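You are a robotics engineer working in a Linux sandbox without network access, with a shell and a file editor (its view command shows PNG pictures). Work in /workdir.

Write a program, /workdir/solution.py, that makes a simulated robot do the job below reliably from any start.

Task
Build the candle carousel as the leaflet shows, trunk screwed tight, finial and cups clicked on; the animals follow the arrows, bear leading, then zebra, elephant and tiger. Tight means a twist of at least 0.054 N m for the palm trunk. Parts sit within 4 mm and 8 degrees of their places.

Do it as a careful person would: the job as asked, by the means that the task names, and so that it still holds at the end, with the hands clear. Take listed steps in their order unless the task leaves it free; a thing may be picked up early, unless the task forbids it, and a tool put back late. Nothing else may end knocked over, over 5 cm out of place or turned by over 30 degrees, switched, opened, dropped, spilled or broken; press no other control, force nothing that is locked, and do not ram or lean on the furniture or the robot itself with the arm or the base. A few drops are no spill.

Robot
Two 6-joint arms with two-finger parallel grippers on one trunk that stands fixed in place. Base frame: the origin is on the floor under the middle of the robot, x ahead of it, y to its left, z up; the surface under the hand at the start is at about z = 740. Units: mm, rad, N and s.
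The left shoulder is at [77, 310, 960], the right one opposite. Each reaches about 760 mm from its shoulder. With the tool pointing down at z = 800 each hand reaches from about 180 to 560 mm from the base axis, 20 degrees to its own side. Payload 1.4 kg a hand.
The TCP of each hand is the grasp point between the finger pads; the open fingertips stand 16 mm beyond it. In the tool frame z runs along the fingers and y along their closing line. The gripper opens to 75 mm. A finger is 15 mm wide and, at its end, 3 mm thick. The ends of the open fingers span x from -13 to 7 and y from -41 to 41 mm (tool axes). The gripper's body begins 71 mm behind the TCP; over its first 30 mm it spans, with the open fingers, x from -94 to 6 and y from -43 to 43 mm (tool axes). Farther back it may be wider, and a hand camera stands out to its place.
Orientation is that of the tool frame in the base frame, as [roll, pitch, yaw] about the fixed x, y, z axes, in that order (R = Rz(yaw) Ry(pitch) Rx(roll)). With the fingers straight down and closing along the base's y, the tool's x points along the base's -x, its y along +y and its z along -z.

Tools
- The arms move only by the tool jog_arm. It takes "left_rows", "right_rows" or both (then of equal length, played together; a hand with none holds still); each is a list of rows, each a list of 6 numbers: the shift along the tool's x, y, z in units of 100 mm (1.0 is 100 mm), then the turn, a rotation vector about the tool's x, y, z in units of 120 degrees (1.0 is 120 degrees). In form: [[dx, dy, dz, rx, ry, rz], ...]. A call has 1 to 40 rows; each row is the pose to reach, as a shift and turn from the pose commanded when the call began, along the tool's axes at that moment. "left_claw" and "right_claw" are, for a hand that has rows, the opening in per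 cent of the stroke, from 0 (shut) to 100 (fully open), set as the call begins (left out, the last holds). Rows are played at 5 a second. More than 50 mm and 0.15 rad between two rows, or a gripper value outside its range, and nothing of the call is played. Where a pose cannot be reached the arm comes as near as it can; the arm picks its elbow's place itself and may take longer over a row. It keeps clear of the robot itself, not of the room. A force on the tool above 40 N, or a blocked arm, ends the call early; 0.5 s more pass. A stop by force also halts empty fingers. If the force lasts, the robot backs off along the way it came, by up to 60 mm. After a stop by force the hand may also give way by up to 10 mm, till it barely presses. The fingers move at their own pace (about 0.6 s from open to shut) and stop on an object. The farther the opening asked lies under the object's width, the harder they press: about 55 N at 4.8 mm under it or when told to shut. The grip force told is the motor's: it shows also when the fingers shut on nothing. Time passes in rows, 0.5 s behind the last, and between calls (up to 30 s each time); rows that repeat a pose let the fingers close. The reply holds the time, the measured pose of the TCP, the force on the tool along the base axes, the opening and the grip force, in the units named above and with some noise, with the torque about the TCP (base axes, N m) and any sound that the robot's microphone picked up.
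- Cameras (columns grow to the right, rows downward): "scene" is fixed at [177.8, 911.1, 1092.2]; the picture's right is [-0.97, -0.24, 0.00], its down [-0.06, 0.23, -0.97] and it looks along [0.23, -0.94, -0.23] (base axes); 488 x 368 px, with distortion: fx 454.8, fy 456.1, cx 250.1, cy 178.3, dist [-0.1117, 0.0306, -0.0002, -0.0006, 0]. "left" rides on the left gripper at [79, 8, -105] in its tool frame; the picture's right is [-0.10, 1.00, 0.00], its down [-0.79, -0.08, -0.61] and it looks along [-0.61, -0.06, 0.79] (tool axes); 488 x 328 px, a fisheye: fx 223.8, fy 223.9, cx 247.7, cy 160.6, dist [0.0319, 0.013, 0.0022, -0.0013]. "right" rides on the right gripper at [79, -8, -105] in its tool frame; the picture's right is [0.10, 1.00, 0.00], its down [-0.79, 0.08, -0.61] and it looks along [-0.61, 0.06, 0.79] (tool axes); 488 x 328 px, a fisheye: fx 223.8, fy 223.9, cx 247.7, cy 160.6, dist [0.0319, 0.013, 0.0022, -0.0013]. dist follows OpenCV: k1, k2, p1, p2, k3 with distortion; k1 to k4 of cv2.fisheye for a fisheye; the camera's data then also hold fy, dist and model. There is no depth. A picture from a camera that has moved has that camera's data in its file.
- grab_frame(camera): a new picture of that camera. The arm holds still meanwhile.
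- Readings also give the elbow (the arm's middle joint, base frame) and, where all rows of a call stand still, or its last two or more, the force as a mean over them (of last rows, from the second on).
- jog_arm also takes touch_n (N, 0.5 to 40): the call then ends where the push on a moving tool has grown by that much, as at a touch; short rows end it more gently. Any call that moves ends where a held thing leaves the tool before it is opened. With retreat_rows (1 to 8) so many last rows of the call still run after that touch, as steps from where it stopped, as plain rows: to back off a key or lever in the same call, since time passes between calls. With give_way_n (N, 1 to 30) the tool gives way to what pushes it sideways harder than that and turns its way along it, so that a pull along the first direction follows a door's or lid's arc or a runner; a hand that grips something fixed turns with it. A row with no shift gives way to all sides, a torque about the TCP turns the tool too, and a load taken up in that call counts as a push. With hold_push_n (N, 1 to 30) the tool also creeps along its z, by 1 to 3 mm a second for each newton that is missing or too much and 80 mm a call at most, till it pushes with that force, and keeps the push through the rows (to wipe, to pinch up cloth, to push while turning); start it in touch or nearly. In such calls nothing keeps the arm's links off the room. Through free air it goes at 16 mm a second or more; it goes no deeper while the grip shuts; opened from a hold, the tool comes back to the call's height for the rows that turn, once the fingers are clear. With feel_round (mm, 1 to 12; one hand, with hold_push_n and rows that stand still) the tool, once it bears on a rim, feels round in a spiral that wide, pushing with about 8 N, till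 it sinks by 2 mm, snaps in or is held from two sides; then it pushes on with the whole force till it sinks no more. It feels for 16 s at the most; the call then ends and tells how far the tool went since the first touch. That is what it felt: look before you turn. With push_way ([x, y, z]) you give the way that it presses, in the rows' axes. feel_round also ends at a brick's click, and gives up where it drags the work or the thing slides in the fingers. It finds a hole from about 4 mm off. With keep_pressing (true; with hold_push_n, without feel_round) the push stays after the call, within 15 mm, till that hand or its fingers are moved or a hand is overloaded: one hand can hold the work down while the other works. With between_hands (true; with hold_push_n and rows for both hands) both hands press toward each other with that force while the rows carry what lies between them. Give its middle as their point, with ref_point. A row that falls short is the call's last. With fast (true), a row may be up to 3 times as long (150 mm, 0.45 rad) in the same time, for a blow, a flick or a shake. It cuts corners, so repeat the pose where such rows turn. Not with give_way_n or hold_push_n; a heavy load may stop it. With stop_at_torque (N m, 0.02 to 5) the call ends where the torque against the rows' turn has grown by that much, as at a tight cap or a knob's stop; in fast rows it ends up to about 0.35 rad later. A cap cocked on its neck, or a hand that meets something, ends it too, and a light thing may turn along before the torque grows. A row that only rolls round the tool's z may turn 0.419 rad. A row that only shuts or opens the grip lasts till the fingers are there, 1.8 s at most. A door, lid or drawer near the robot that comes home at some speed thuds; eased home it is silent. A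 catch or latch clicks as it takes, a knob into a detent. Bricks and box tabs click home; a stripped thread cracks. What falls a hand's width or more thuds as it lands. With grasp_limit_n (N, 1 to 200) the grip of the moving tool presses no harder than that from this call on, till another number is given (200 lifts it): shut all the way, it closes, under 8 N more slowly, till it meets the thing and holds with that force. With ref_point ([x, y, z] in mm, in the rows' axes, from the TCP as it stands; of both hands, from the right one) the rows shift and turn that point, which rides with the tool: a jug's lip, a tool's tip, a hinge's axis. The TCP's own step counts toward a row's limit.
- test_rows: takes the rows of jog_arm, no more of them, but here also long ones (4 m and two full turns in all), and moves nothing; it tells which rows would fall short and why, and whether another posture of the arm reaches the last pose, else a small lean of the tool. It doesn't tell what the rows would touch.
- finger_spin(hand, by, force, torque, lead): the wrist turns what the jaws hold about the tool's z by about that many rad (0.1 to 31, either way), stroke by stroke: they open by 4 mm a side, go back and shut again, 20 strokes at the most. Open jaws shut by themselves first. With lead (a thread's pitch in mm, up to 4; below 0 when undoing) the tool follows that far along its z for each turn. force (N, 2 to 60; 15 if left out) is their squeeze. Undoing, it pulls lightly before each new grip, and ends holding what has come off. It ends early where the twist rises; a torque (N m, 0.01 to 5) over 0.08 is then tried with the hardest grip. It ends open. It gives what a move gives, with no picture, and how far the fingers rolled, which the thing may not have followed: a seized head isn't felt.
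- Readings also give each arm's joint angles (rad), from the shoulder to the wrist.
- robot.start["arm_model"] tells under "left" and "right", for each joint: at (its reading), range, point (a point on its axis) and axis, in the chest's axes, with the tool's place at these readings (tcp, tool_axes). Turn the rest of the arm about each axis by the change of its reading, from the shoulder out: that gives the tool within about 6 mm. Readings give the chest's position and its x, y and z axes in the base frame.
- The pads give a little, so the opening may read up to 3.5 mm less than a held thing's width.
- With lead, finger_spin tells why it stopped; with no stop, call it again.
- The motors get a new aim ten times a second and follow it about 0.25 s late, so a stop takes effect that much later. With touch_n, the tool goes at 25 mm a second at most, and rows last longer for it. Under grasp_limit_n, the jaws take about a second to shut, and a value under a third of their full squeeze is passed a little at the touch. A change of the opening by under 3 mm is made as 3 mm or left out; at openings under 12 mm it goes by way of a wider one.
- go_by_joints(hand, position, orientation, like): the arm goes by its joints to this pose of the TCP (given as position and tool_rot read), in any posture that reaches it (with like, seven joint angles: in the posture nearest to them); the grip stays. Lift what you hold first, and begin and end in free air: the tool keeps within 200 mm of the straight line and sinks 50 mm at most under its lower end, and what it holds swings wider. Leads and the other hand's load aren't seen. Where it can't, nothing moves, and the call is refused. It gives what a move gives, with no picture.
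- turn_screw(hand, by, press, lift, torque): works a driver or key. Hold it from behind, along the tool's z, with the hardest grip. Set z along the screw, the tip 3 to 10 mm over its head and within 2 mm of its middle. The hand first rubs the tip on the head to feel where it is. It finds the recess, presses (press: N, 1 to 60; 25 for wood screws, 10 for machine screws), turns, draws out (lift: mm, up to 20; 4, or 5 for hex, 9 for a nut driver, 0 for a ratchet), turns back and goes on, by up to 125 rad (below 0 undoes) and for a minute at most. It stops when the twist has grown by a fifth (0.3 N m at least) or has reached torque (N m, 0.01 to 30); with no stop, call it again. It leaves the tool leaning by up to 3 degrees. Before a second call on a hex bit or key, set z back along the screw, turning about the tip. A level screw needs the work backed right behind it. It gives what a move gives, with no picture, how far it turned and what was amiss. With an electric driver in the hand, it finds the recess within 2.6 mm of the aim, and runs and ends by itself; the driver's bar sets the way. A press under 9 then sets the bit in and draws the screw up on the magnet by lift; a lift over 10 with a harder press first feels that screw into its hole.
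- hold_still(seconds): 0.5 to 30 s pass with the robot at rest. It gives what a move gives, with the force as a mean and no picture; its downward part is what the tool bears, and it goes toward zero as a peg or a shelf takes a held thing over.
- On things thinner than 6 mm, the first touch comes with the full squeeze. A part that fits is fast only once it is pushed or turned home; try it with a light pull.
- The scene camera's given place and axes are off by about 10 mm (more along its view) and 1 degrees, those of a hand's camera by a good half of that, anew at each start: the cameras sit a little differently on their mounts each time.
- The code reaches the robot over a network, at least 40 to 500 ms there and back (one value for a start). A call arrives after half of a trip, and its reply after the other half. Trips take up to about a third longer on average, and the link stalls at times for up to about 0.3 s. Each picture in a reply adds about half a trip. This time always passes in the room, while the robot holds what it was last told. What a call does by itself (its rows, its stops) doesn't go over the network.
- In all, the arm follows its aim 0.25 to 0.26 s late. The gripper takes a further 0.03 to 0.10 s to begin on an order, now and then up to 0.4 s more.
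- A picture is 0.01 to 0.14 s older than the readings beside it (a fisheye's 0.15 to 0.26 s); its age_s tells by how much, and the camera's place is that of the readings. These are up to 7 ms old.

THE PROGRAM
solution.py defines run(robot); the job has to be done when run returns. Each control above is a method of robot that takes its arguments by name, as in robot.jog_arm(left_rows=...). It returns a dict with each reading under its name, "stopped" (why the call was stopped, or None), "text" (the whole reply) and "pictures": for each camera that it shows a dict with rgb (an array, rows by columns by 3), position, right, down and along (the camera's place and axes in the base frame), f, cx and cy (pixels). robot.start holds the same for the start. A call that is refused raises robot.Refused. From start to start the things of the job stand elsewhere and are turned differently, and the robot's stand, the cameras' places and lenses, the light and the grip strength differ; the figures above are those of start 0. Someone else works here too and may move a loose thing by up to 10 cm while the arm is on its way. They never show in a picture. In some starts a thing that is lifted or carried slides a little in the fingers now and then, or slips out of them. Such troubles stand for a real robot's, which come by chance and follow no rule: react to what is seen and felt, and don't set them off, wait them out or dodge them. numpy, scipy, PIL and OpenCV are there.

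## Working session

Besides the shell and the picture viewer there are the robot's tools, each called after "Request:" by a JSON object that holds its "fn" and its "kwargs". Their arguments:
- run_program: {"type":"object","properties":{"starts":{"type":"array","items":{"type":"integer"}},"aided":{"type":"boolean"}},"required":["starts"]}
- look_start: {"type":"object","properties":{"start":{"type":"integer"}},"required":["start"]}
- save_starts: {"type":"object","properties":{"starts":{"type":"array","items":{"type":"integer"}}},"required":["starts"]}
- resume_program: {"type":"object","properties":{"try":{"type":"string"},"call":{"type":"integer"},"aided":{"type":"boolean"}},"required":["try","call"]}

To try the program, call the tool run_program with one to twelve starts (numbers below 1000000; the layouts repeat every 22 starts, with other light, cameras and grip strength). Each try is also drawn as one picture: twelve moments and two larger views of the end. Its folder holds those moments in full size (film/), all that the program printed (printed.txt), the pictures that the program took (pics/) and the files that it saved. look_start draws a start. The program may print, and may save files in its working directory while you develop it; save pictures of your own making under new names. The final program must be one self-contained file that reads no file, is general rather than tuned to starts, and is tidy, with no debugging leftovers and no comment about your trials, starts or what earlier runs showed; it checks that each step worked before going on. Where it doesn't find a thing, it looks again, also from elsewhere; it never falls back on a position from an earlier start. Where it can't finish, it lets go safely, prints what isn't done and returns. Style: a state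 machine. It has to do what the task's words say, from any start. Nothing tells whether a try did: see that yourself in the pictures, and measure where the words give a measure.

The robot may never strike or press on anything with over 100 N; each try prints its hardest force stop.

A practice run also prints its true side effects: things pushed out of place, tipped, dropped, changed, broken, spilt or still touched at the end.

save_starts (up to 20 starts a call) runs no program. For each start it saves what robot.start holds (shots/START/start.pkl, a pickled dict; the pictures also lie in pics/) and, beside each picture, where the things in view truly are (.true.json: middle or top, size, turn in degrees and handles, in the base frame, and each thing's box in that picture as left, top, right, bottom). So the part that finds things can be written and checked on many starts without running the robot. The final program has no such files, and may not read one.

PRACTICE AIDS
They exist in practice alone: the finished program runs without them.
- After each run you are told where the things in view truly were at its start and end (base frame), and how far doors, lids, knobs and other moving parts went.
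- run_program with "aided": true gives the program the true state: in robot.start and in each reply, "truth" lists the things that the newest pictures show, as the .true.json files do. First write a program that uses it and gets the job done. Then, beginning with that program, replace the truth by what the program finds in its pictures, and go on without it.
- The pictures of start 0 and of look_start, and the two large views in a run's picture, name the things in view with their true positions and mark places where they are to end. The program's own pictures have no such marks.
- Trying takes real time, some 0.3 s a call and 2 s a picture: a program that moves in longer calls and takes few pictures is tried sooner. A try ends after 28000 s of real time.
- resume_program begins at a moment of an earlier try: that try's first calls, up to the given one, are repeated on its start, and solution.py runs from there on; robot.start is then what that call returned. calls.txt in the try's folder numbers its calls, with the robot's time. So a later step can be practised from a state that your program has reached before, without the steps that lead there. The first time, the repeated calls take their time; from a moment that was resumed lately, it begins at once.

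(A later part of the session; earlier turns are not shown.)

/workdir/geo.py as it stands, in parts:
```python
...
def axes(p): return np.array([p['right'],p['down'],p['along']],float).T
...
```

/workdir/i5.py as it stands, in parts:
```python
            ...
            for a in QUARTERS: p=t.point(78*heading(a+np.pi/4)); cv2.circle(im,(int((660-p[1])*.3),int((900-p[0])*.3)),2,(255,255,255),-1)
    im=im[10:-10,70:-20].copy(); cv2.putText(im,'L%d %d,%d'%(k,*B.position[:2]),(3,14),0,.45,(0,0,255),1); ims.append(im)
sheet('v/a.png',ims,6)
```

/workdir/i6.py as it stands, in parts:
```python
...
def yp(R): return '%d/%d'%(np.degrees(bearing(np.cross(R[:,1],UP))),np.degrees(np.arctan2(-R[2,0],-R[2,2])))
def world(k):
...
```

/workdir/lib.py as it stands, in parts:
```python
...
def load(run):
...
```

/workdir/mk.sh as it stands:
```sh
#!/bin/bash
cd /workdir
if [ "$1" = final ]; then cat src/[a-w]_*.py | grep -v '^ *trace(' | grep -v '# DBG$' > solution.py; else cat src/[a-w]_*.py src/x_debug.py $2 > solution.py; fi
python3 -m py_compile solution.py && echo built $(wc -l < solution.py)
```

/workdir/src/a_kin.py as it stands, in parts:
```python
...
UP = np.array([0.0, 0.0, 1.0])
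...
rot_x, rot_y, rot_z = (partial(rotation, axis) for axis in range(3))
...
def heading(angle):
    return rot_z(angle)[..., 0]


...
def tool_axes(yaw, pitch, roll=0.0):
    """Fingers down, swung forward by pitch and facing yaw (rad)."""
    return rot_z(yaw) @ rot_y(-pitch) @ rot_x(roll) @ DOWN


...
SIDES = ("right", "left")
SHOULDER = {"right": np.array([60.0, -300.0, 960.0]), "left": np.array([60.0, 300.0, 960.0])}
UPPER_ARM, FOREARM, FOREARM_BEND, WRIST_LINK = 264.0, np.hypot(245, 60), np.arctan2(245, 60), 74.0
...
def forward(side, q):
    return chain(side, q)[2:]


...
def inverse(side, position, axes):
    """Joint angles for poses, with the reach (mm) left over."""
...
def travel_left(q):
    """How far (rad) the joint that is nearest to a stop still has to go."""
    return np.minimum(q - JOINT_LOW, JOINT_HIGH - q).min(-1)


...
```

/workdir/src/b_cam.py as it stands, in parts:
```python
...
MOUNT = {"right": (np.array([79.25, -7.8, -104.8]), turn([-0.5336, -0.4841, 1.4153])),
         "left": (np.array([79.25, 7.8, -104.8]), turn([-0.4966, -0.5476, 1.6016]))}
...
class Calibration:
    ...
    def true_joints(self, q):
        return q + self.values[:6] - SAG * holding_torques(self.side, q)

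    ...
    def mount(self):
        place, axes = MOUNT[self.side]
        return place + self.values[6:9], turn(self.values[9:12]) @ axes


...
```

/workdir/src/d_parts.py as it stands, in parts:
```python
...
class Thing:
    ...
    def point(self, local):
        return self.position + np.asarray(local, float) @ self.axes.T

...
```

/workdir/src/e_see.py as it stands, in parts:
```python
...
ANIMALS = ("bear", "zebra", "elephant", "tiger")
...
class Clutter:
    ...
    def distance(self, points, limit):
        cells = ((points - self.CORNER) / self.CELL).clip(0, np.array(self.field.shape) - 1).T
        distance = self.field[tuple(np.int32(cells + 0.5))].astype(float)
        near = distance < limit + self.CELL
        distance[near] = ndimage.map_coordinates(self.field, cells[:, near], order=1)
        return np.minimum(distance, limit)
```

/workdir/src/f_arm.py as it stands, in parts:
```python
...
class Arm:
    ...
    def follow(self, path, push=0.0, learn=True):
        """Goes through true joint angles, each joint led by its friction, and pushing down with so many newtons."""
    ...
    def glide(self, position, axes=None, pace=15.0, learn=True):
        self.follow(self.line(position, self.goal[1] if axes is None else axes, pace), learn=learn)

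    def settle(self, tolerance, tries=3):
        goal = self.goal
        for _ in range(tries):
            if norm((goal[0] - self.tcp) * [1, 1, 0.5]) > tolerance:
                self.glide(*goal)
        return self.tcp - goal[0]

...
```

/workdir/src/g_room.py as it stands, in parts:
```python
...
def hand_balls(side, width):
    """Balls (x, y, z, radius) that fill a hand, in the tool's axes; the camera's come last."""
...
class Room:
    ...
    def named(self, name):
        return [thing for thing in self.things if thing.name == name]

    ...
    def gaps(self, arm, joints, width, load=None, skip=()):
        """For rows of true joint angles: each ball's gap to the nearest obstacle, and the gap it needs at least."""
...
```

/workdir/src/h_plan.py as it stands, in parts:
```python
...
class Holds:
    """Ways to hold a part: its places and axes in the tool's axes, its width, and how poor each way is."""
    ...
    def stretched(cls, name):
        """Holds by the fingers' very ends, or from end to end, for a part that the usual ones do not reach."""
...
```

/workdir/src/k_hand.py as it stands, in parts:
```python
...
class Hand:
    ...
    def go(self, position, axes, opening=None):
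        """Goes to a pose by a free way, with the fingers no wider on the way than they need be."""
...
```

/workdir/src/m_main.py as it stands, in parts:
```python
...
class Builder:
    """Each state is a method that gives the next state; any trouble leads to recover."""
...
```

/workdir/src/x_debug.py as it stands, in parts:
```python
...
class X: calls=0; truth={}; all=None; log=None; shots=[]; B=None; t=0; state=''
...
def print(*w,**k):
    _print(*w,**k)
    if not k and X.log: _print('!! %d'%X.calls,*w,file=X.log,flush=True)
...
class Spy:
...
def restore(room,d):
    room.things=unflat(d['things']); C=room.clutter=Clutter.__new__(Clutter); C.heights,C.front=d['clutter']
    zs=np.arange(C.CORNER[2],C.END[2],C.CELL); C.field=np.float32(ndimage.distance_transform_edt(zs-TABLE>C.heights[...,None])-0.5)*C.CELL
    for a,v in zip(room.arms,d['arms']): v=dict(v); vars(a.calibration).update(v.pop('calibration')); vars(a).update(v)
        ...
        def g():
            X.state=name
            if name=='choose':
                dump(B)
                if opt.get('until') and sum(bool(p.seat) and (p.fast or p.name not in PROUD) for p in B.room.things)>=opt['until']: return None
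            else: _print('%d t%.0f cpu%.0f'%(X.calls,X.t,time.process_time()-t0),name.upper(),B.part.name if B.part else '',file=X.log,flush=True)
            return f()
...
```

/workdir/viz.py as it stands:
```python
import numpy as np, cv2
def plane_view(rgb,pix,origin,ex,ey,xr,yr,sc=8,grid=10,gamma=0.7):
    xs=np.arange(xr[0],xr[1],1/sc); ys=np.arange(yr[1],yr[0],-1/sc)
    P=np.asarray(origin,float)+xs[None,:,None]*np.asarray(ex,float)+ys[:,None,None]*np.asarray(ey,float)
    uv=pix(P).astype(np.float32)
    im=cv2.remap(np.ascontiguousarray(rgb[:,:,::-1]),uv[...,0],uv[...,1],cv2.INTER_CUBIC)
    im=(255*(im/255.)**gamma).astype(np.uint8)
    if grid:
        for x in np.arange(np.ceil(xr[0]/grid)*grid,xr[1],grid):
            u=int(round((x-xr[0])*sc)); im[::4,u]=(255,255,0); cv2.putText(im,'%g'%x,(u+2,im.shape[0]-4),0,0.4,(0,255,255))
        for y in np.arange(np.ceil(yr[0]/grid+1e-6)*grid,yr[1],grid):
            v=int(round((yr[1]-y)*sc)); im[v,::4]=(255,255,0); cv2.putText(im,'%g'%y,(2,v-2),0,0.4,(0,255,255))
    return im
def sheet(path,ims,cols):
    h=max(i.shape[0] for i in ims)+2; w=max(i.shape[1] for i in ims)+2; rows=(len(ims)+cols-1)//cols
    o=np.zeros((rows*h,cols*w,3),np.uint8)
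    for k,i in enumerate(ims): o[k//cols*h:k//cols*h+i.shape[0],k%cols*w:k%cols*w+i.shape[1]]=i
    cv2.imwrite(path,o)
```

```bash
cd /workdir && cat > j3.py <<'E'
from i6 import *
ims=[]
COL=dict(base=(60,90,160),rack=(150,200,230),turntable=(120,220,220),fan=(200,200,255),crown=(0,200,0),trunk=(0,60,120),candle=(0,0,255),cup=(0,220,255),collar=(255,200,0),finial=(255,0,255))
for k in map(int,sys.argv[1:]):
    room=world(k); C=room.clutter[0]; K=room.things; sc=.6
    H=np.minimum(C.heights,200); im=np.repeat((50+H).astype(np.uint8)[...,None],3,2); im[:int((C.front-60)/6)]=0
    im=cv2.resize(im[::-1,::-1],None,fx=6*sc,fy=6*sc,interpolation=0)
    for t in K:
        P=t.point(t.shape.skin); uv=np.c_[(660-P[:,1])*sc,(900-P[:,0])*sc]; cv2.fillConvexPoly(im,cv2.convexHull(uv.astype(np.int32)),COL.get(t.name,(255,255,255)))
        if t.name=='base': B=t
    for s in SIDES: cv2.circle(im,(int((660-SHOULDER[s][1])*sc),int(840*sc)),int(650*sc),(0,255,0),1)
    im=im[30:-60,180:-130].copy(); cv2.putText(im,'L%d %d,%d'%(k,*B.position[:2]),(3,14),0,.45,(0,0,255),1); ims.append(im)
sheet('v/a.png',ims,3)
E
python3 j3.py 1 2 3 4 8 17 18 20 9
```

```text
(no output)
```

View /workdir/v/a.png

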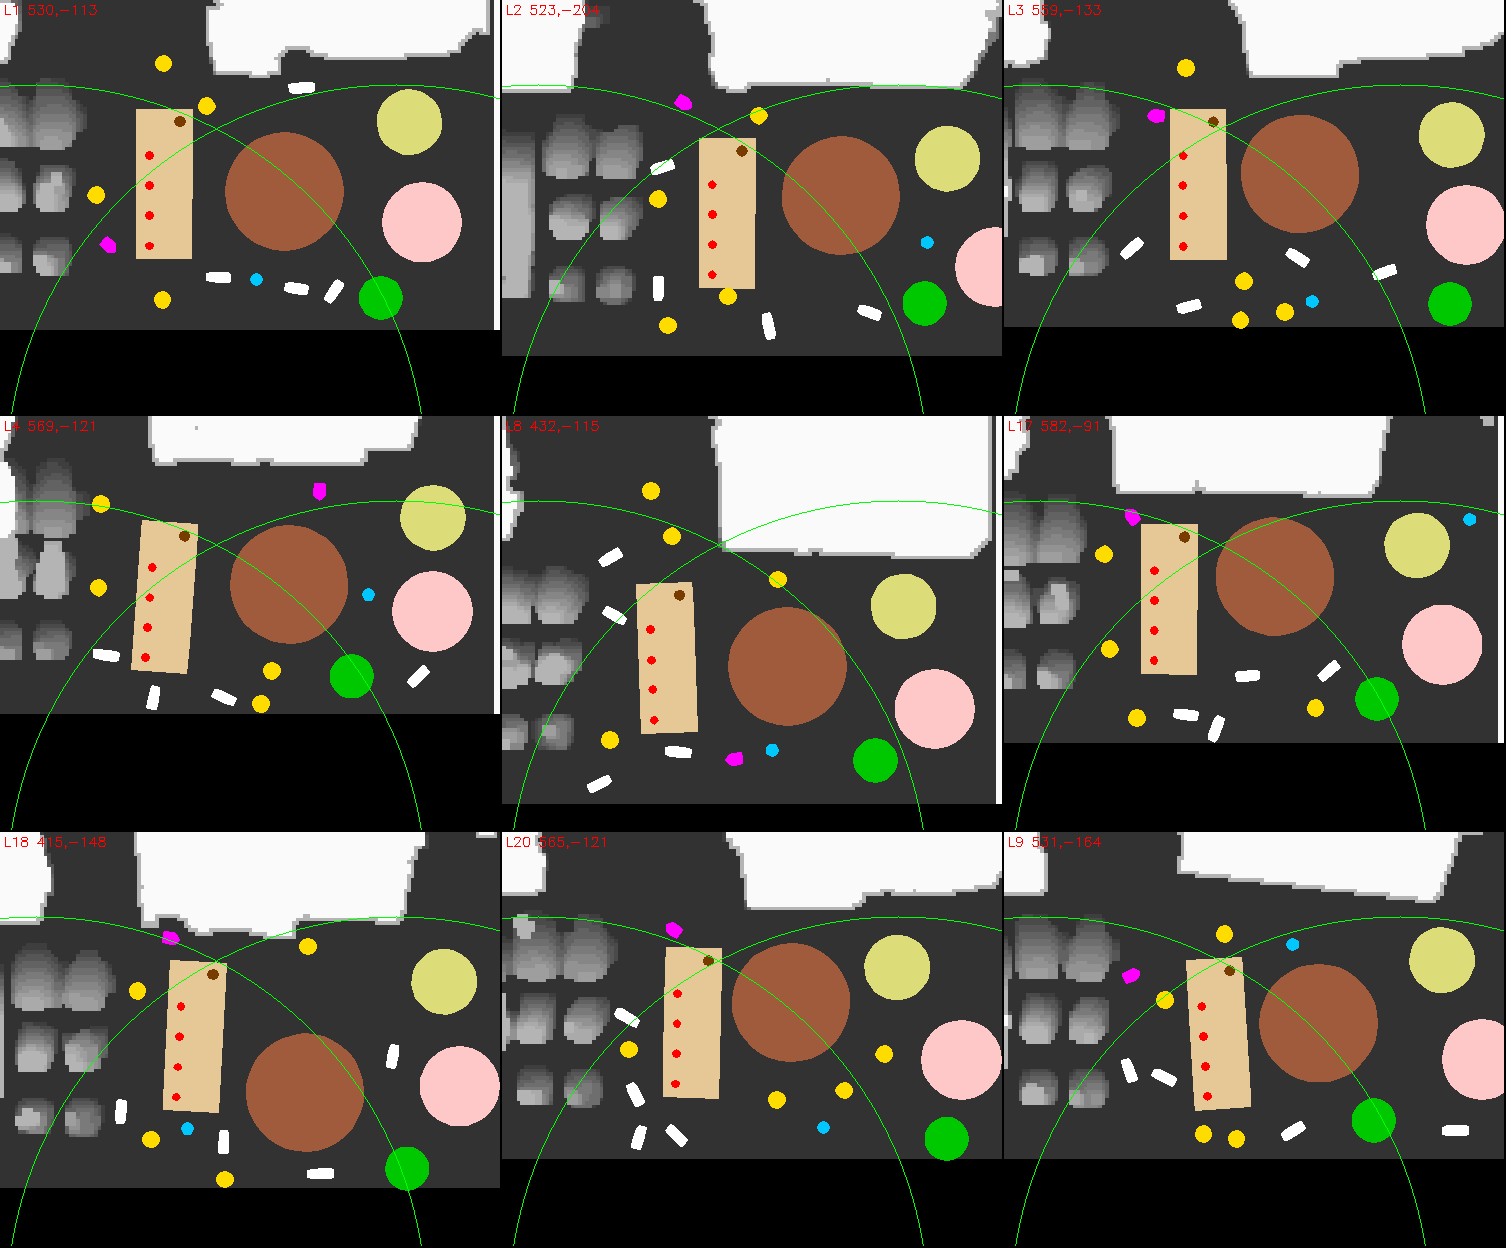

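```bash
cd /workdir; ls runs | tail -5; ls runs/045*/ | head; ls exp
```

```text
041_start65
042_start32
043_start32
044_start32
045_start61
cal.pkl
calls.txt
film
film.png
pics
printed.txt
shots.pkl
solution.py
x_arm.py
x_col.py
x_e10.py
x_e11.py
x_e12.py
x_e13.py
x_e14.py
x_e15.py
x_e16.py
x_e17.py
x_e18.py
x_e19.py
x_e20.py
x_e21.py
x_e22.py
x_e23.py
x_e24.py
x_e25.py
x_e26.py
x_e27.py
x_e28.py
x_e29.py
x_e3.py
x_e30.py
x_e31.py
x_e32.py
x_e4.py
x_e5.py
x_e6.py
x_e7.py
x_e8.py
x_e9.py
```

View /workdir/start0/pics/000_scene.png

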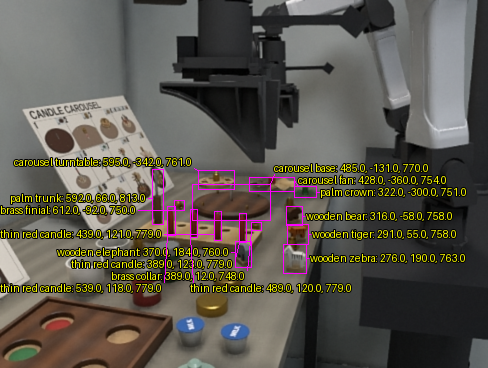

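```bash
cd /workdir && cat > j2.py <<'E'
from i6 import *
X.log=None
for k,n,x in ((1,'cup',672),(1,'cup',744),(2,'finial',685),(3,'finial',656),(3,'cup',736),(4,'finial',736),(4,'cup',703),(8,'elephant',615),(17,'finial',671),(18,'finial',674),(20,'finial',679)):
    room=world(k); room.clutter=room.clutter[0]; part=min(room.named(n),key=lambda t:abs(t.position[0]-x)); H=Holds.stretched(n)
    room.things=[t for t in room.things if t.name in('base','rack','candle')+(('trunk',) if n in ANIMALS else ())]+[part]
    best=[]
    for arm in room.arms:
        tools=((part.axes@H.spins)[None]@H.axes.mT[:,None]); places=(part.position-np.matvec(tools,H.positions[:,None])).reshape(-1,3); W=np.repeat(H.widths,len(H.spins)); tools=tools.reshape(-1,3,3)
        q,reach=arm.calibration.inverse(places,tools); ok=(reach>0)&(travel_left(q-arm.calibration.values[:6])>.06)&(tools[:,2,2]<0)&(abs(tools[:,2,1])<.45)
        for w in np.unique(W[ok]):
            r=np.flatnonzero(ok&(W==w)); g,l=room.gaps(arm,q[r],w+10); m=np.minimum((g-l).min(1),reach[r]-2)
            i=m.argmax(); b=(g[i]-l).argmin(); balls=hand_balls(arm.side,w+10); P=places[r[i]]+tools[r[i]]@balls[min(b,len(balls)-1),:3]
            ds={t.name:t.distance(P[None],99)[0] for t in room.things}; ds['table']=P[2]-740; ds['clutter']=room.clutter.distance(P[None],99)[0]
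            best.append((m[i],'%s w%d %s roll%d reach %.1f gap %.1f ball %s at %s %s'%(arm.side,w,yp(tools[r[i]]),np.degrees(np.arcsin(tools[r[i],2,1])),reach[r[i]],g[i,b],balls[min(b,len(balls)-1)].astype(int),P.astype(int),min(ds,key=ds.get))))
    print('L%d'%k,n,part.position.astype(int))
    for m,s in sorted(best)[::-1][:2]: print('    %.1f'%m,s)
E
python3 j2.py
```

```text
L1 cup [672  15 739]
    0.9 left w17 -9/49 roll0 reach 2.9 gap 4.8 ball [  89   -1 -117   17] at [520  41 780] rack
    -3.2 right w17 20/52 roll0 reach 3.0 gap 0.2 ball [  89    1 -117   17] at [526 -36 775] base
L1 cup [744  87 739]
    -13.2 left w17 -20/62 roll0 reach 3.3 gap -9.7 ball [  89   -1 -117   17] at [598 139 748] rack
L2 finial [685  67 748]
    -8.1 right w20 58/49 roll-19 reach 0.8 gap -4.6 ball [  79   -7 -104   15] at [606 -64 768] rack
    -20.5 left w27 -33/49 roll-5 reach 29.1 gap -17.0 ball [  89   -1 -117   17] at [549 139 761] clutter
L3 finial [656  93 748]
    0.1 left w27 -1/37 roll5 reach 9.9 gap 1.3 ball [  0 -22  -1   1] at [650  84 758] rack
    -16.9 left w20 -93/34 roll19 reach 5.7 gap -13.4 ball [  79    7 -104   15] at [655 239 801] clutter
L3 cup [736  56 739]
    -5.7 left w17 -20/59 roll0 reach 6.2 gap -2.2 ball [  89   -1 -117   17] at [590 108 754] table
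    -20.5 right w17 9/84 roll0 reach 1.7 gap -17.0 ball [  88  -18 -117   17] at [610  15 685] table
L4 finial [ 736 -173  748]
    -1.8 right w20 -4/44 roll9 reach 2.7 gap 1.8 ball [  88  -18 -117   17] at [ 568 -183  776] base
L4 cup [703 192 739]
    -0.5 left w17 19/44 roll0 reach 8.8 gap 0.8 ball [ 5 14 14  1] at [698 205 761] clutter
L8 elephant [615 176 740]
    2.6 left w44 30/29 roll0 reach 5.9 gap 6.1 ball [  79    7 -104   15] at [504 119 827] trunk
    -13.4 left w13 -59/27 roll0 reach 0.3 gap -9.9 ball [  89   -1 -117   17] at [539 302 837] clutter
L17 finial [671 139 748]
    -2.0 left w20 34/42 roll-9 reach 2.3 gap 1.5 ball [  88   18 -117   17] at [546  84 782] rack
    -20.5 left w27 -55/59 roll5 reach 36.7 gap -17.0 ball [  89   -1 -117   17] at [595 272 734] table
L18 finial [674  87 749]
    -2.1 left w27 -9/52 roll-5 reach 51.8 gap 1.4 ball [  89   -1 -117   17] at [518  99 758] rack
L20 finial [679  64 748]
    -1.6 left w27 -37/42 roll5 reach 3.1 gap 1.9 ball [  89   -1 -117   17] at [564 164 785] clutter
    -20.5 right w20 50/75 roll-19 reach 1.1 gap -17.0 ball [  88  -18 -117   17] at [626 -56 706] table
```

```bash
cd /workdir && echo '{"until":7}' > opt.json && ./mk.sh dbg
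```

```text
built 2305
```

Request:
{"fn": "run_program", "kwargs": {"starts": [32], "aided": true}}

```text
start 32: the program ran to its end; ended at 606 s after 442 calls; force stops 0; side effects: none; picture: runs/046_start32/film.png
truly, at the start (base frame, mm): carousel base middle [433.0, -115.0, 770.0], turned -90.0 degrees; brass collar middle [355.0, -245.0, 748.0], turned 118.0 degrees; carousel turntable middle [556.0, -384.0, 761.0], turned 95.0 degrees; wooden tiger middle [368.0, 178.0, 758.0], turned 9.0 degrees; wooden elephant middle [629.0, 182.0, 760.0], turned 52.0 degrees; wooden zebra middle [260.0, -157.0, 763.0], turned 68.0 degrees; wooden bear middle [292.0, -47.0, 758.0], turned -60.0 degrees; palm crown middle [284.0, -294.0, 751.0], turned 97.0 degrees; carousel fan middle [407.0, -352.0, 754.0], turned 95.0 degrees; thin red candle middle [318.0, 106.0, 779.0], turned 84.0 degrees; thin red candle middle [368.0, 101.0, 779.0], turned 84.0 degrees; thin red candle middle [417.0, 96.0, 779.0], turned 84.0 degrees; thin red candle middle [467.0, 91.0, 779.0], turned 84.0 degrees; palm trunk middle [517.0, 36.0, 813.0], turned 84.0 degrees; brass finial middle [492.0, 175.0, 750.0], turned 9.0 degrees; candle cup middle [603.0, 104.0, 755.0], turned -146.0 degrees
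truly, at the end (base frame, mm): carousel base middle [433.0, -115.0, 770.0], turned -90.0 degrees; carousel turntable middle [433.0, -115.0, 795.0], turned -44.0 degrees; wooden tiger middle [459.0, -140.0, 796.0], turned 47.0 degrees; wooden elephant middle [456.0, -89.0, 798.0], turned 136.0 degrees; wooden zebra middle [406.0, -92.0, 801.0], turned -133.0 degrees; wooden bear middle [410.0, -143.0, 796.0], turned -44.0 degrees; palm crown middle [284.0, -294.0, 751.0], turned 97.0 degrees; carousel fan middle [436.0, -310.0, 754.0], turned 95.0 degrees; thin red candle middle [318.0, 106.0, 779.0], turned 84.0 degrees; thin red candle middle [368.0, 101.0, 779.0], turned 84.0 degrees; thin red candle middle [417.0, 96.0, 779.0], turned 84.0 degrees; thin red candle middle [467.0, 91.0, 779.0], turned 84.0 degrees; palm trunk middle [433.0, -115.0, 873.0], turned -128.0 degrees; brass finial middle [492.0, 175.0, 750.0], turned 9.0 degrees; candle cup middle [603.0, 104.0, 755.0], turned -146.0 degrees; candle cup middle [603.0, -56.0, 755.0], turned 127.0 degrees
```

```bash
cd /workdir; cat runs/046_start32/log.txt | cut -c1-200
```

```text
0 t0 cpu0 SURVEY 
  62 found base [ 431.9 -114.1  738.8] [0. 0. 1.] 0.78 0.95
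  62 found rack [416.   72.  738.7] [-0. -0.  1.] 0.82 0.82
  62 found turntable [ 554.4 -383.   739.3] [-0.  0.  1.] 0.86 0.92
  62 found fan [ 406.3 -351.7  738.1] [0. 0. 1.] 0.88 0.62
  62 found crown [ 282.7 -293.9  739. ] [-0.  0.  1.] 0.77 0.51
  62 found trunk [516.9  37.1 748.4] [0. 0. 1.] 0.75 0.63
  62 found candle [465.8  92.7 747.6] [0. 0. 1.] 0.71 0.75
  62 found candle [316.4 107.9 747.7] [0. 0. 1.] 0.73 0.72
  62 found candle [366.2 102.6 747.5] [ 0. -0.  1.] 0.69 0.74
  62 found candle [415.9  97.8 747.3] [-0.  0.  1.] 0.68 0.68
  62 found bear [289.8 -44.  740. ] [ 0. -0.  1.] 0.69 0.73
  62 found zebra [ 257.2 -158.6  740.6] [ 0. -0.  1.] 0.74 0.49
  62 found elephant [627.2 182.4 740. ] [-0.  0.  1.] 0.68 0.66
  62 found tiger [365.8 178.8 740.3] [-0.  0.  1.] 0.67 0.62
  62 found collar [ 353.4 -244.6  739.8] [-0.  0.  1.] 0.86 0.89
  62 found finial [492.6 188.6 748.8] [-0.1 -1.   0.1] 0.73 0.85
  62 found cup [309.2 172.6 739.8] [0. 0. 1.] 0.70 0.89
  62 found cup [602.  -55.1 739.4] [-0. -0.  1.] 0.71 0.87
  62 found cup [237.4  54.1 740.1] [-0.  0.  1.] 0.64 0.82
  62 found cup [602.7 105.6 739.5] [ 0. -0.  1.] 0.61 0.85
64 t96 cpu23 PLAN collar
  64 plan collar [ 353.3 -244.7  739.9] 2.77 start 1.79 right 0/5 [ 0.8  0.  20. ] -> [ 432.1 -113.9  758.1]
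64 t96 cpu23 PICK collar
  71 sight collar [ 355.2 -243.6  739.2] moved [ 1.8  1.1 -0.7] [0. 0. 0.] 0.85 0.91
  74 gripped collar [-0.   0.2  0. ] 17.70 [-0.2 -0.  -0.3] 10/5
  76 in hand 17.70 [-0.7  0.5  0.1] [-0.1  2.7 -0. ] 0.86
76 t108 cpu23 INSERT collar
  82 sight base [ 432.3 -113.   740.1] moved [ 0.1  0.9 -0. ] [-0.   0.   0.1] 0.76 0.85
  82 in hand 17.70 [-0.2  0.3  0.2] [-0.2  0.6 -0. ] 0.87
  85 peck collar 29/8 [0. 0. 0.] [-0.  -0.1  3.7] to [  0.8   0.2 -10.2] [ 0.3 -0.3  0.6] IN
  86 lowered to 3.42 [-1.3 -1.4  2.4]
88 t122 cpu23 VERIFY collar
  94 sight base [ 432.3 -113.1  740.1] moved [ 0.1 -0.1  0. ] [ 0.  0. -0.] 0.74 0.81
  94 on seat collar [0.3 0.3 0. ] [ 0.6 -0.9 -0. ] 0.83 evidence 126.34
94 t128 cpu24 PLAN turntable
  94 plan turntable [ 555.3 -383.5  740.1] 1.35 start 0.96 right 0/14 [ 6.5  0.  31.1] -> [ 432.3 -113.1  774.1]
94 t128 cpu24 PICK turntable
  99 sight turntable [ 555.6 -381.5  740.4] moved [0.2 2.  0.3] [ 0.  -0.   0.1] 0.82 0.88
  102 gripped turntable [-0.  -0.7  0.6] 19.00 [-0.1 -0.1 -1.4] -4/14
  104 in hand 19.00 [-0.3  0.4 -0.5] [ 0.  -0.1  0.1] 0.80
104 t139 cpu24 INSERT turntable
  110 sight base [ 432.4 -113.   740.2] moved [0.1 0.1 0.1] [ 0.  -0.   0.1] 0.59 0.45
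  110 in hand 19.00 [ 0.5  0.3 -1.2] [-0.1  0.5 -0.2] 0.84
  115 peck turntable 61/15 [0. 0. 0.] [-0.  -0.3  3.3] to [-1.2 -0.6 -9.9] [-0.4 -0.3 -0.9] IN
  116 lowered to 1.06 [-0.5 -0.8  1.7]
118 t156 cpu24 VERIFY turntable
  124 sight base [ 431.5 -113.1  740.1] moved [-0.9 -0.1 -0. ] [ 0.  0. -0.] 0.79 0.41
  124 on seat turntable [-0.2  0.1  0.8] [ 0.1 -0.1 -0. ] 0.86 evidence 725.98
124 t160 cpu25 PLAN bear
  124 plan bear [289.8 -44.4 740. ] 8.50 start 0.46 right -180/0 [ 0.  0. 27.] -> [442.8 -78.9 778.1]
124 t160 cpu25 PICK bear
  130 sight bear [288.3 -43.  741.7] moved [-1.5  1.4  1.7] [3.  1.9 1.2] 0.71 0.84
  133 gripped bear [-0.1 -0.4  0.2] 11.60 [ 0.3  0.3 -0.1] 119/3
  135 in hand 11.60 [ 0.8  0.7 -0.1] [-0.6  1.   0.4] 0.69
135 t174 cpu25 INSERT bear
  141 sight turntable [ 432.7 -113.4  774.4] moved [ 1.2 -0.4  0.4] [ 0.  -0.  -0.3] 0.81 0.85
  141 in hand 11.20 [0.1 0.3 0. ] [-0.2 -0.3  0.3] 0.66
  147 peck bear -17/0 [0. 0. 0.] [0.2 0.3 2.6] to [ 0.8 -0.1 -7.1] [1.1 0.1 2. ] IN
149 t193 cpu26 VERIFY bear
  155 sight turntable [ 432.5 -114.   774.6] moved [-0.2 -0.5  0.6] [-0.  -0.  -0.2] 0.79 0.82
  155 on seat bear [0.2 0.2 0.4] [-0.8 -1.5 -0.4] 0.64 evidence 325.58
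155 t198 cpu26 PLAN zebra
  155 plan zebra [ 257.1 -158.8  740.3] 1.07 start 0.17 right 0/0 [ 0.  0. 27.] -> [ 466.6 -125.6  778.1]
155 t198 cpu26 PICK zebra
  162 sight zebra [ 257.3 -156.4  740.6] moved [0.2 2.3 0.3] [ 0.  -0.  -0.6] 0.66 0.40
  168 gripped zebra [-0.7 -0.2  0.3] 11.60 [0. 0. 0.] 67/0
  170 in hand 11.60 [ 0.   0.5 -0.2] [-0.1 -1.6 -0.3] 0.68
170 t216 cpu26 INSERT zebra
  176 sight turntable [ 431.  -114.2  774.7] moved [-1.5 -0.2  0.6] [-0.  -0.   0.2] 0.81 0.67
  176 in hand 11.60 [ 0.4  0.2 -0.1] [ 0.1  0.7 -0. ] 0.64
  180 peck zebra 71/-1 [0. 0. 0.] [0.3 0.2 2.2] to [-0.   0.7 -7.9] [-0.5  0.   0.5] IN
182 t230 cpu27 VERIFY zebra
  188 sight turntable [ 430.6 -113.7  774.7] moved [-0.4  0.5  0.6] [ 0.  -0.  -0.5] 0.82 0.53
  188 on seat zebra [-0.3 -0.4  1.1] [ 0.9 -0.1  0.3] 0.70 evidence 342.76
188 t235 cpu27 PLAN elephant
  188 plan elephant [628.1 182.3 740.2] 4.43 start 3.53 left 0/45 [17.  0. 20.] -> [ 418.8 -147.7  778.1]
190 t240 cpu27 PICK elephant
  195 sight elephant [628.1 184.  740.3] moved [-0.   1.7  0.1] [-0.   0.  -0.6] 0.65 0.64
  201 gripped elephant [ 0.2  0.7 -0.5] 11.60 [ 0.3 -0.1  0.1] 52/44
  203 in hand 11.60 [-1.   0.6 -0.2] [ 0.3 -1.2  0.6] 0.69
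203 t255 cpu27 INSERT elephant
  209 sight turntable [ 431.  -113.3  775.2] moved [0.4 0.4 1.1] [ 0.   0.  -0.1] 0.78 0.78
  209 in hand 11.60 [ 3.   0.6 -4.5] [0.8 5.1 0.8] 0.75
  215 peck elephant -17/48 [0. 0. 0.] [ 0.7 -1.1  4.2] to [ 2.1 -0.9 -2.6] [-0.1  1.1  2. ] MISS
  222 sight turntable [ 430.9 -113.   775. ] moved [-0.2  0.3  0.9] [0. 0. 2.] 0.79 0.76
  222 in hand 11.60 [-0.1 -0.   0.1] [ 0.  -0.4 -0.6] 0.69
  227 peck elephant -16/48 [0. 0. 0.] [-0.3 -0.5  3.4] to [ 1.3 -1.8 -2.1] [-0.3  0.2  2.2] MISS
  234 sight turntable [ 431.  -112.8  775.1] moved [0.1 0.2 1.1] [ 0.   0.  -0.8] 0.79 0.76
  234 in hand 11.60 [-0.1  0.2  0. ] [-0.2 -0.2  0.2] 0.67
  240 peck elephant -16/48 [1. 0. 0.] [0.2 0.3 1.9] to [ 1.5 -1.5 -3.2] [-2.6  4.9  4.3] MISS
  247 sight turntable [ 431.1 -112.7  775. ] moved [0.1 0.1 0.9] [ 0.   0.  -0.8] 0.77 0.77
  247 in hand 11.60 [ 0.   0.1 -0.1] [0.2 0.2 0.2] 0.68
  253 peck elephant -17/48 [-1.   0.9  0. ] [ 1.  -1.6  4. ] to [ 0.2 -0.3 -6.9] [0.1 0.5 1.1] IN
255 t313 cpu28 VERIFY elephant
  261 sight turntable [ 431.1 -112.8  775.4] moved [ 0.1 -0.1  1.3] [0.  0.  1.5] 0.74 0.69
  261 on seat elephant [-0.1 -0.   1.1] [-0.2  0.4 -0.7] 0.68 evidence 345.61
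261 t319 cpu29 PLAN tiger
  261 plan tiger [365.7 178.9 740.3] 1.59 start 0.57 left 0/25 [10.1  0.  28.8] -> [ 396.8 -102.   778.1]
261 t319 cpu29 PICK tiger
  268 sight tiger [367.1 179.3 741.4] moved [1.4 0.4 1.1] [ 0.  -0.   0.2] 0.68 0.64
  274 gripped tiger [ 0.3 -0.   1.3] 11.20 [ 0.4 -0.2  0.1] 9/25
  276 in hand 11.20 [-0.2  0.8 -0.2] [-0.3  0.1  1.3] 0.65
276 t334 cpu29 INSERT tiger
  282 sight turntable [ 432.4 -114.7  774.8] moved [ 1.3 -1.8  0.8] [0.  0.  0.1] 0.73 0.49
  282 in hand 11.20 [-0.2  0.1  0.1] [ 1.  -0.5  1.4] 0.72
  288 peck tiger -104/24 [0. 0. 0.] [ 0.9 -1.7  3.6] to [-0.3 -0.4 -8.5] [-1.1  0.6  3.5] IN
290 t353 cpu30 VERIFY tiger
  296 sight turntable [ 432.9 -115.7  775.3] moved [ 0.5 -1.1  1.2] [0.  0.  1.4] 0.70 0.49
  296 on seat tiger [-0.5  0.1  1.4] [-0.4  0.9 -0.3] 0.64 evidence 355.42
296 t357 cpu30 PLAN trunk
  296 plan trunk [516.8  37.  748.5] 0.50 start 0.29 left 0/45 [42.4  0.  45.4] -> [ 432.9 -115.7  808.1]
296 t357 cpu30 PICK trunk
  303 sight trunk [518.   35.5 749.8] moved [ 1.1 -1.5  1.3] [-0.  0.  0.] 0.81 0.57
  308 gripped trunk [-0.  -0.6  1. ] 16.70 [ 0.2  0.3 -0. ] -40/44
  310 in hand 16.70 [ 2.9  1.  -2.3] [-0.2  3.8  0.4] 0.68
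310 t376 cpu31 INSERT trunk
  316 sight turntable [ 432.8 -113.8  774.6] moved [-0.1  1.9  0.5] [-0.   0.   1.2] 0.63 0.43
  316 in hand 16.70 [0.4 0.3 3. ] [-0.   3.5  0.1] 0.76
  320 peck trunk -44/52 [0. 0. 0.] [0.2 0.2 2.7] to [ 0.4 -0.1 -5.1] [0.7 1.  1.6] IN
  321 lowered to 3.19 [-0.2  0.4  1.3]
323 t390 cpu31 VERIFY trunk
  329 sight turntable [ 433.1 -115.7  774.7] moved [ 0.4 -1.9  0.6] [ 0.   0.  -2.9] 0.62 0.32
  329 on seat trunk [0.1 0.3 5.7] [-0.1  0.1 -0. ] 0.67 evidence 376.94
329 t397 cpu31 SCREW trunk
  329 strokes right 82/40 [38.6  0.  53. ] 11 1.74
  338 sight trunk [ 431.8 -113.   813.4] moved [-1.3  2.7  5.3] [ 0.4 -0.1  0. ] 0.72 0.43
  341 gripped trunk [0.  0.1 0.4] 16.70 [ 0.5 -0.7 -1. ] 82/39
  342 turntable turned 2.00 2.48
  346 turntable turned 0.00 2.58
  349 turntable turned 0.00 2.48
  353 turntable turned 0.00 2.49
  355 turntable turned -2.00 2.39
  359 turntable turned -4.00 2.57
  362 turntable turned 2.00 2.48
  366 turntable turned -2.00 2.38
  369 turntable turned 0.00 2.38
  373 turntable turned -2.00 2.38
  375 turntable turned 0.00 2.29
  379 turntable turned -4.00 2.38
  382 turntable turned 0.00 2.38
  386 turntable turned 0.00 2.30
  388 turntable turned 0.00 2.10
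  392 turntable turned -4.00 1.82
  394 turntable turned 0.00 2.01
  398 turntable turned 0.00 2.10
  400 turntable turned 2.00 2.28
  404 turntable turned -10.00 1.62
  406 turntable turned 0.00 1.52
  410 turntable turned -2.00 1.44
  412 turntable turned 2.00 1.54
  416 turntable turned -4.00 1.44
  419 turntable turned -8.00 1.53
  423 turntable turned 2.00 1.52
  425 turntable turned -4.00 1.80
  429 turntable turned -96.00 1.35
  432 turntable turned 0.00 1.33
  436 turntable turned -68.00 1.10
436 t598 cpu33 VERIFY trunk
  442 sight turntable [ 430.9 -114.4  774.4] moved [-0.9 -1.4  0.4] [-0.   0.  -5.6] 0.71 0.34
  442 on seat trunk [ 0.1 -0.4  0.4] [-0.1 -0.1 -0. ] 0.71 evidence 392.44
  442 END t606 cpu34
```

View /workdir/runs/046_start32/film.png

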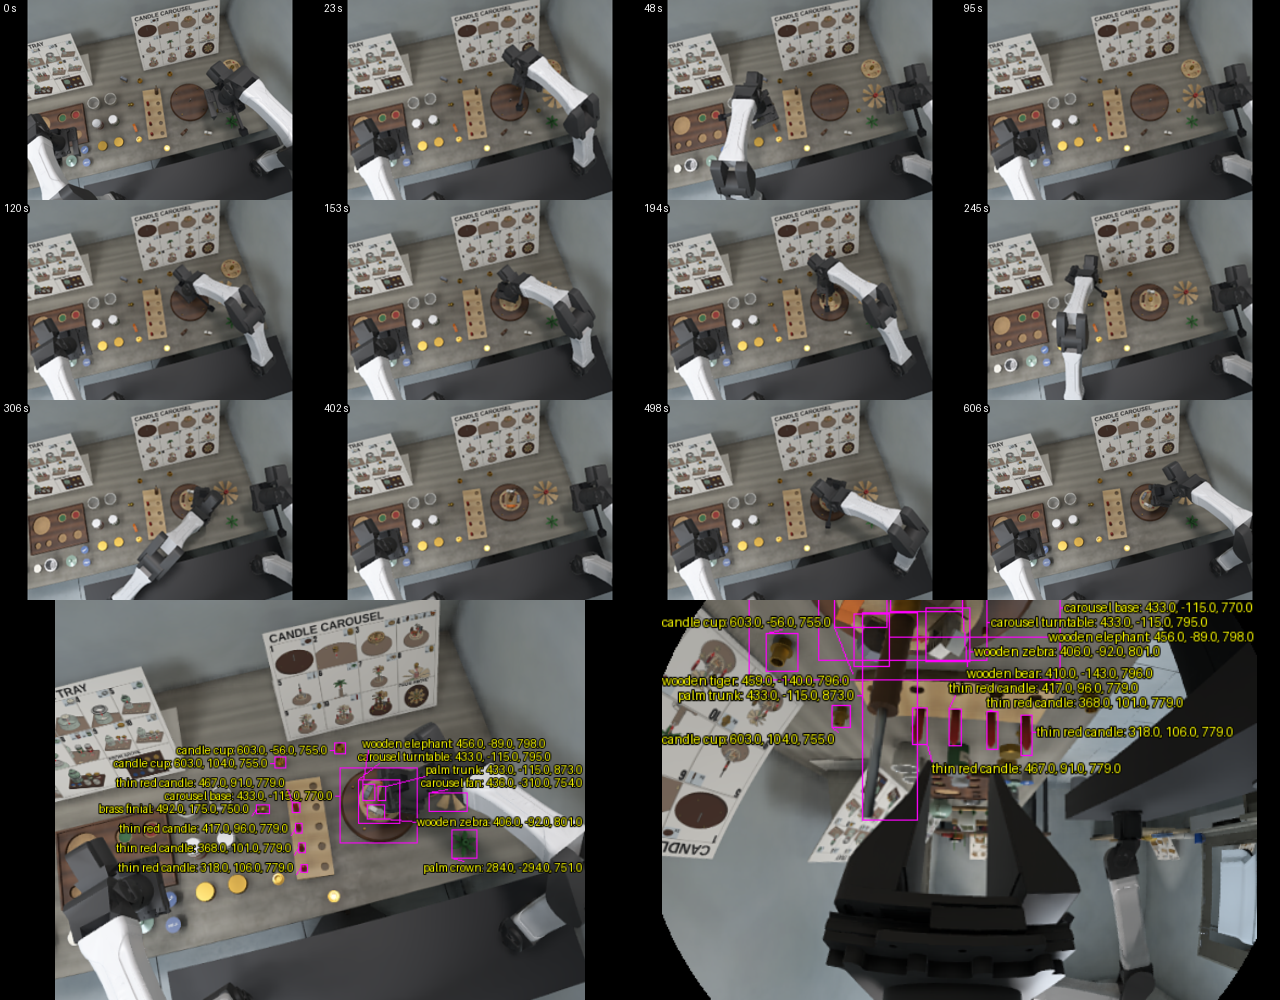

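```bash
cd /workdir && cat > exp/x_f1.py <<'E'
def run(robot):
    X.log=open('log.txt','w'); B=X.B=Builder(Spy(robot)); d=pickle.load(open('/workdir/runs/046_start32/m64.pkl','rb')); restore(B.room,d)
    H=B.hands['right']; a=H.arm
    def cam(): return a.tcp+a.tool@a.calibration.mount()[0]
    for pitch,roll in ((62,0),(72,30)):
        R=tool_axes(0.07,np.radians(pitch))@rot_z(np.radians(roll)); p=np.array([640.,-250,815])
        H.go(p,R,20); a.settle(1)
        z0=cam()[2]; print('pitch',pitch,roll,'cam',cam(),'tcp',a.tcp)
        a.glide(p-(z0-763)*UP); p=p-(z0-763)*UP
        for k in range(1,11):
            try: a.glide(p-2*k*UP,learn=False)
            except Trouble as e: print(e); break
            print(763-2*k,'cam z %.1f tcp z %.1f'%(cam()[2],a.tcp[2]),a.force,yp(a.tool))
        a.glide(np.array([640.,-250,830]),learn=False)
    R=tool_axes(0.07,np.radians(50))
    for want in (8,4,2,1,0.3):
        xs=np.arange(640,800,.1); P=np.c_[xs,np.full(len(xs),-250.),np.full(len(xs),850.)]
        q,reach=a.calibration.inverse(P,R[None].repeat(len(P),0)); i=np.argmin(abs(reach-want)); 
        if P[i,0]>740: P[:,0]=P[:,0]
        P=SHOULDER['right']*[1,1,0]+[0,0,900]+heading(0.9)*(xs-60)[:,None]; R=tool_axes(0.9,np.radians(50))
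        q,reach=a.calibration.inverse(P,R[None].repeat(len(P),0)); i=np.argmin(abs(reach-want))
        try:
            if want==8: H.go(P[i],R)
            for k in range(2): a.follow(q[i][None]); print('reach',want,'err',a.tcp-P[i],'elbow %.1f'%np.degrees(a.true_joints[2]+FOREARM_BEND),'aim',forward('right',a.aim)[0]-forward('right',a.joints)[0])
        except Trouble as e: print(want,e)
E
./mk.sh dbg exp/x_f1.py; head -3 runs/046_start32/calls.txt; sed -n 63,66p runs/046_start32/calls.txt | cut -c1-150
```

```text
built 2330
1 0.8 s go_by_joints
2 2.4 s jog_arm
3 3.1 s go_by_joints
63 95.3 s go_by_joints
64 96.0 s go_by_joints
65 97.4 s jog_arm
66 100.0 s jog_arm
```

Request:
{"fn": "resume_program", "kwargs": {"try": "046_start32", "call": 64}}

```text
start 32: the program ran to its end; ended at 149 s after 42 calls; force stops 0; side effects: none; picture: runs/047_start32/film.png
truly, at the start (base frame, mm): carousel base middle [433.0, -115.0, 770.0], turned -90.0 degrees; brass collar middle [355.0, -245.0, 748.0], turned 118.0 degrees; carousel turntable middle [556.0, -384.0, 761.0], turned 95.0 degrees; wooden tiger middle [368.0, 178.0, 758.0], turned 9.0 degrees; wooden elephant middle [629.0, 182.0, 760.0], turned 52.0 degrees; wooden zebra middle [260.0, -157.0, 763.0], turned 68.0 degrees; wooden bear middle [292.0, -47.0, 758.0], turned -60.0 degrees; palm crown middle [284.0, -294.0, 751.0], turned 97.0 degrees; carousel fan middle [407.0, -352.0, 754.0], turned 95.0 degrees; thin red candle middle [318.0, 106.0, 779.0], turned 84.0 degrees; thin red candle middle [368.0, 101.0, 779.0], turned 84.0 degrees; thin red candle middle [417.0, 96.0, 779.0], turned 84.0 degrees; thin red candle middle [467.0, 91.0, 779.0], turned 84.0 degrees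; palm trunk middle [517.0, 36.0, 813.0], turned 84.0 degrees; brass finial middle [492.0, 175.0, 750.0], turned 9.0 degrees; candle cup middle [603.0, 104.0, 755.0], turned -146.0 degrees
truly, at the end (base frame, mm): carousel base middle [433.0, -115.0, 770.0], turned -90.0 degrees; brass collar middle [355.0, -245.0, 748.0], turned 118.0 degrees; carousel turntable middle [556.0, -384.0, 761.0], turned 95.0 degrees; wooden tiger middle [368.0, 178.0, 758.0], turned 9.0 degrees; wooden elephant middle [629.0, 182.0, 760.0], turned 52.0 degrees; wooden zebra middle [260.0, -157.0, 763.0], turned 68.0 degrees; wooden bear middle [292.0, -47.0, 758.0], turned -60.0 degrees; palm crown middle [284.0, -294.0, 751.0], turned 97.0 degrees; carousel fan middle [407.0, -352.0, 754.0], turned 95.0 degrees; thin red candle middle [318.0, 106.0, 779.0], turned 84.0 degrees; thin red candle middle [368.0, 101.0, 779.0], turned 84.0 degrees; thin red candle middle [417.0, 96.0, 779.0], turned 84.0 degrees; thin red candle middle [467.0, 91.0, 779.0], turned 84.0 degrees; palm trunk middle [517.0, 36.0, 813.0], turned 84.0 degrees; brass finial middle [492.0, 175.0, 750.0], turned 9.0 degrees; candle cup middle [603.0, 104.0, 755.0], turned -146.0 degrees
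pitch 62 0 cam [ 505.3 -266.   796.6] tcp [ 640.2 -250.8  815.1]
761 cam z 761.2 tcp z 780.2 [-1.1  0.1 -0.1] 3/62
759 cam z 758.5 tcp z 777.3 [-1.6 -0.2  0.6] 3/61
757 cam z 757.2 tcp z 776.6 [-0.6  0.   0.6] 3/62
755 cam z 754.7 tcp z 773.0 [-0.1  0.4 -0.1] 3/61
753 cam z 754.2 tcp z 773.2 [-0.4 -0.6  1.2] 3/62
751 cam z 751.9 tcp z 770.4 [-2.1 -0.2  3. ] 3/61
749 cam z 752.0 tcp z 770.8 [-2.2 -0.9  5.3] 3/61
747 cam z 751.7 tcp z 770.0 [-3.5 -0.8  5.2] 3/61
745 cam z 751.8 tcp z 770.2 [-3.6 -1.   5.4] 3/61
743 cam z 751.4 tcp z 769.5 [-5.  -1.6  8.6] 3/61
pitch 72 30 cam [ 509.7 -224.4  780.6] tcp [ 639.7 -250.5  815.2]
761 cam z 760.4 tcp z 795.0 [-1.2 -1.5  0.9] -6/69
759 cam z 758.9 tcp z 793.8 [-0.8 -0.8  1. ] -6/69
757 cam z 757.1 tcp z 791.9 [-0.5 -0.9  0.1] -6/69
755 cam z 756.5 tcp z 791.7 [-1.7 -0.9  2. ] -6/69
753 cam z 755.9 tcp z 790.9 [-2.  -0.5  2.6] -6/69
751 cam z 756.4 tcp z 791.9 [-3.7 -0.6  5.4] -5/69
749 cam z 756.2 tcp z 792.2 [-2.7 -0.2  3.9] -5/70
747 cam z 755.9 tcp z 791.8 [-4.2 -0.4  5.1] -5/70
745 cam z 755.9 tcp z 791.8 [-3.7 -2.2  7.3] -5/70
743 cam z 756.3 tcp z 792.5 [-5.  -1.6  9.4] -5/70
reach 8 err [-1.3  0.8  0.4] elbow 20.6 aim [ 2.6 -1.9 -3.3]
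reach 8 err [ 0.1 -0.3 -0.1] elbow 20.3 aim [ 1.7 -1.1 -2.9]
reach 4 err [-0.8  1.4 -2.3] elbow 13.6 aim [-0.6 -0.5 -0.7]
reach 4 err [-0.2 -0.1 -1.6] elbow 15.5 aim [ 2.  -0.9  3.6]
reach 2 err [-0.4  0.3  2.1] elbow 12.5 aim [ 1.6 -1.7 -4.3]
reach 2 err [-0.  -0.9 -4.4] elbow 10.5 aim [ 0.9 -1.3 -0.1]
reach 1 err [-1.7  0.4  1.9] elbow 8.8 aim [-0.3 -0.2 -4.8]
reach 1 err [-1.2 -2.1 -5.8] elbow 5.6 aim [ 1.6 -0.3  1. ]
reach 0.3 err [ 0.7  1.2 -1.3] elbow 4.0 aim [0.2 0.9 1.3]
reach 0.3 err [-2.3 -3.  -7.3] elbow 8.5 aim [0.9 1.9 8.6]
```

```bash
cd /workdir && python3 - <<'E'
from lib import *
d=pickle.load(open('runs/046_start32/m64.pkl','rb')); v=d['arms'][0]['calibration']['values']; print(v[6:9], d['arms'][1]['calibration']['values'][6:9])
for p,r,z in((61.5,0,752),(72.5,30,756.1)):
    R=tool_axes(0.07,np.radians(p))@rot_z(np.radians(r)); print(z-740-(R@v[6:9])[2], -R[2], -R[2]@MOUNT['right'][1])
E
ls runs/047_start32/film; python3 -c "
from PIL import Image
import glob
f=sorted(glob.glob('/workdir/runs/046_start32/film/*'))
print(f, Image.open(f[0]).size)"
```

```text
[ 1.03  1.88 -6.06] [-4.12  4.94 -1.25]
10.012628282970223 [ 0.88 -0.    0.48] [ 0.09 -0.98 -0.16]
14.23257012523177 [ 0.83 -0.48  0.3 ] [-0.39 -0.87 -0.29]
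00_0s.png
01_11s.png
02_23s.png
03_36s.png
04_48s.png
05_59s.png
06_65s.png
07_95s.png
08_108s.png
09_121s.png
10_139s.png
11_149s.png
['/workdir/runs/046_start32/film/00_0s.png', '/workdir/runs/046_start32/film/01_23s.png', '/workdir/runs/046_start32/film/02_48s.png', '/workdir/runs/046_start32/film/03_95s.png', '/workdir/runs/046_start32/film/04_120s.png', '/workdir/runs/046_start32/film/05_153s.png', '/workdir/runs/046_start32/film/06_194s.png', '/workdir/runs/046_start32/film/07_245s.png', '/workdir/runs/046_start32/film/08_306s.png', '/workdir/runs/046_start32/film/09_402s.png', '/workdir/runs/046_start32/film/10_498s.png', '/workdir/runs/046_start32/film/11_606s.png'] (640, 400)
```

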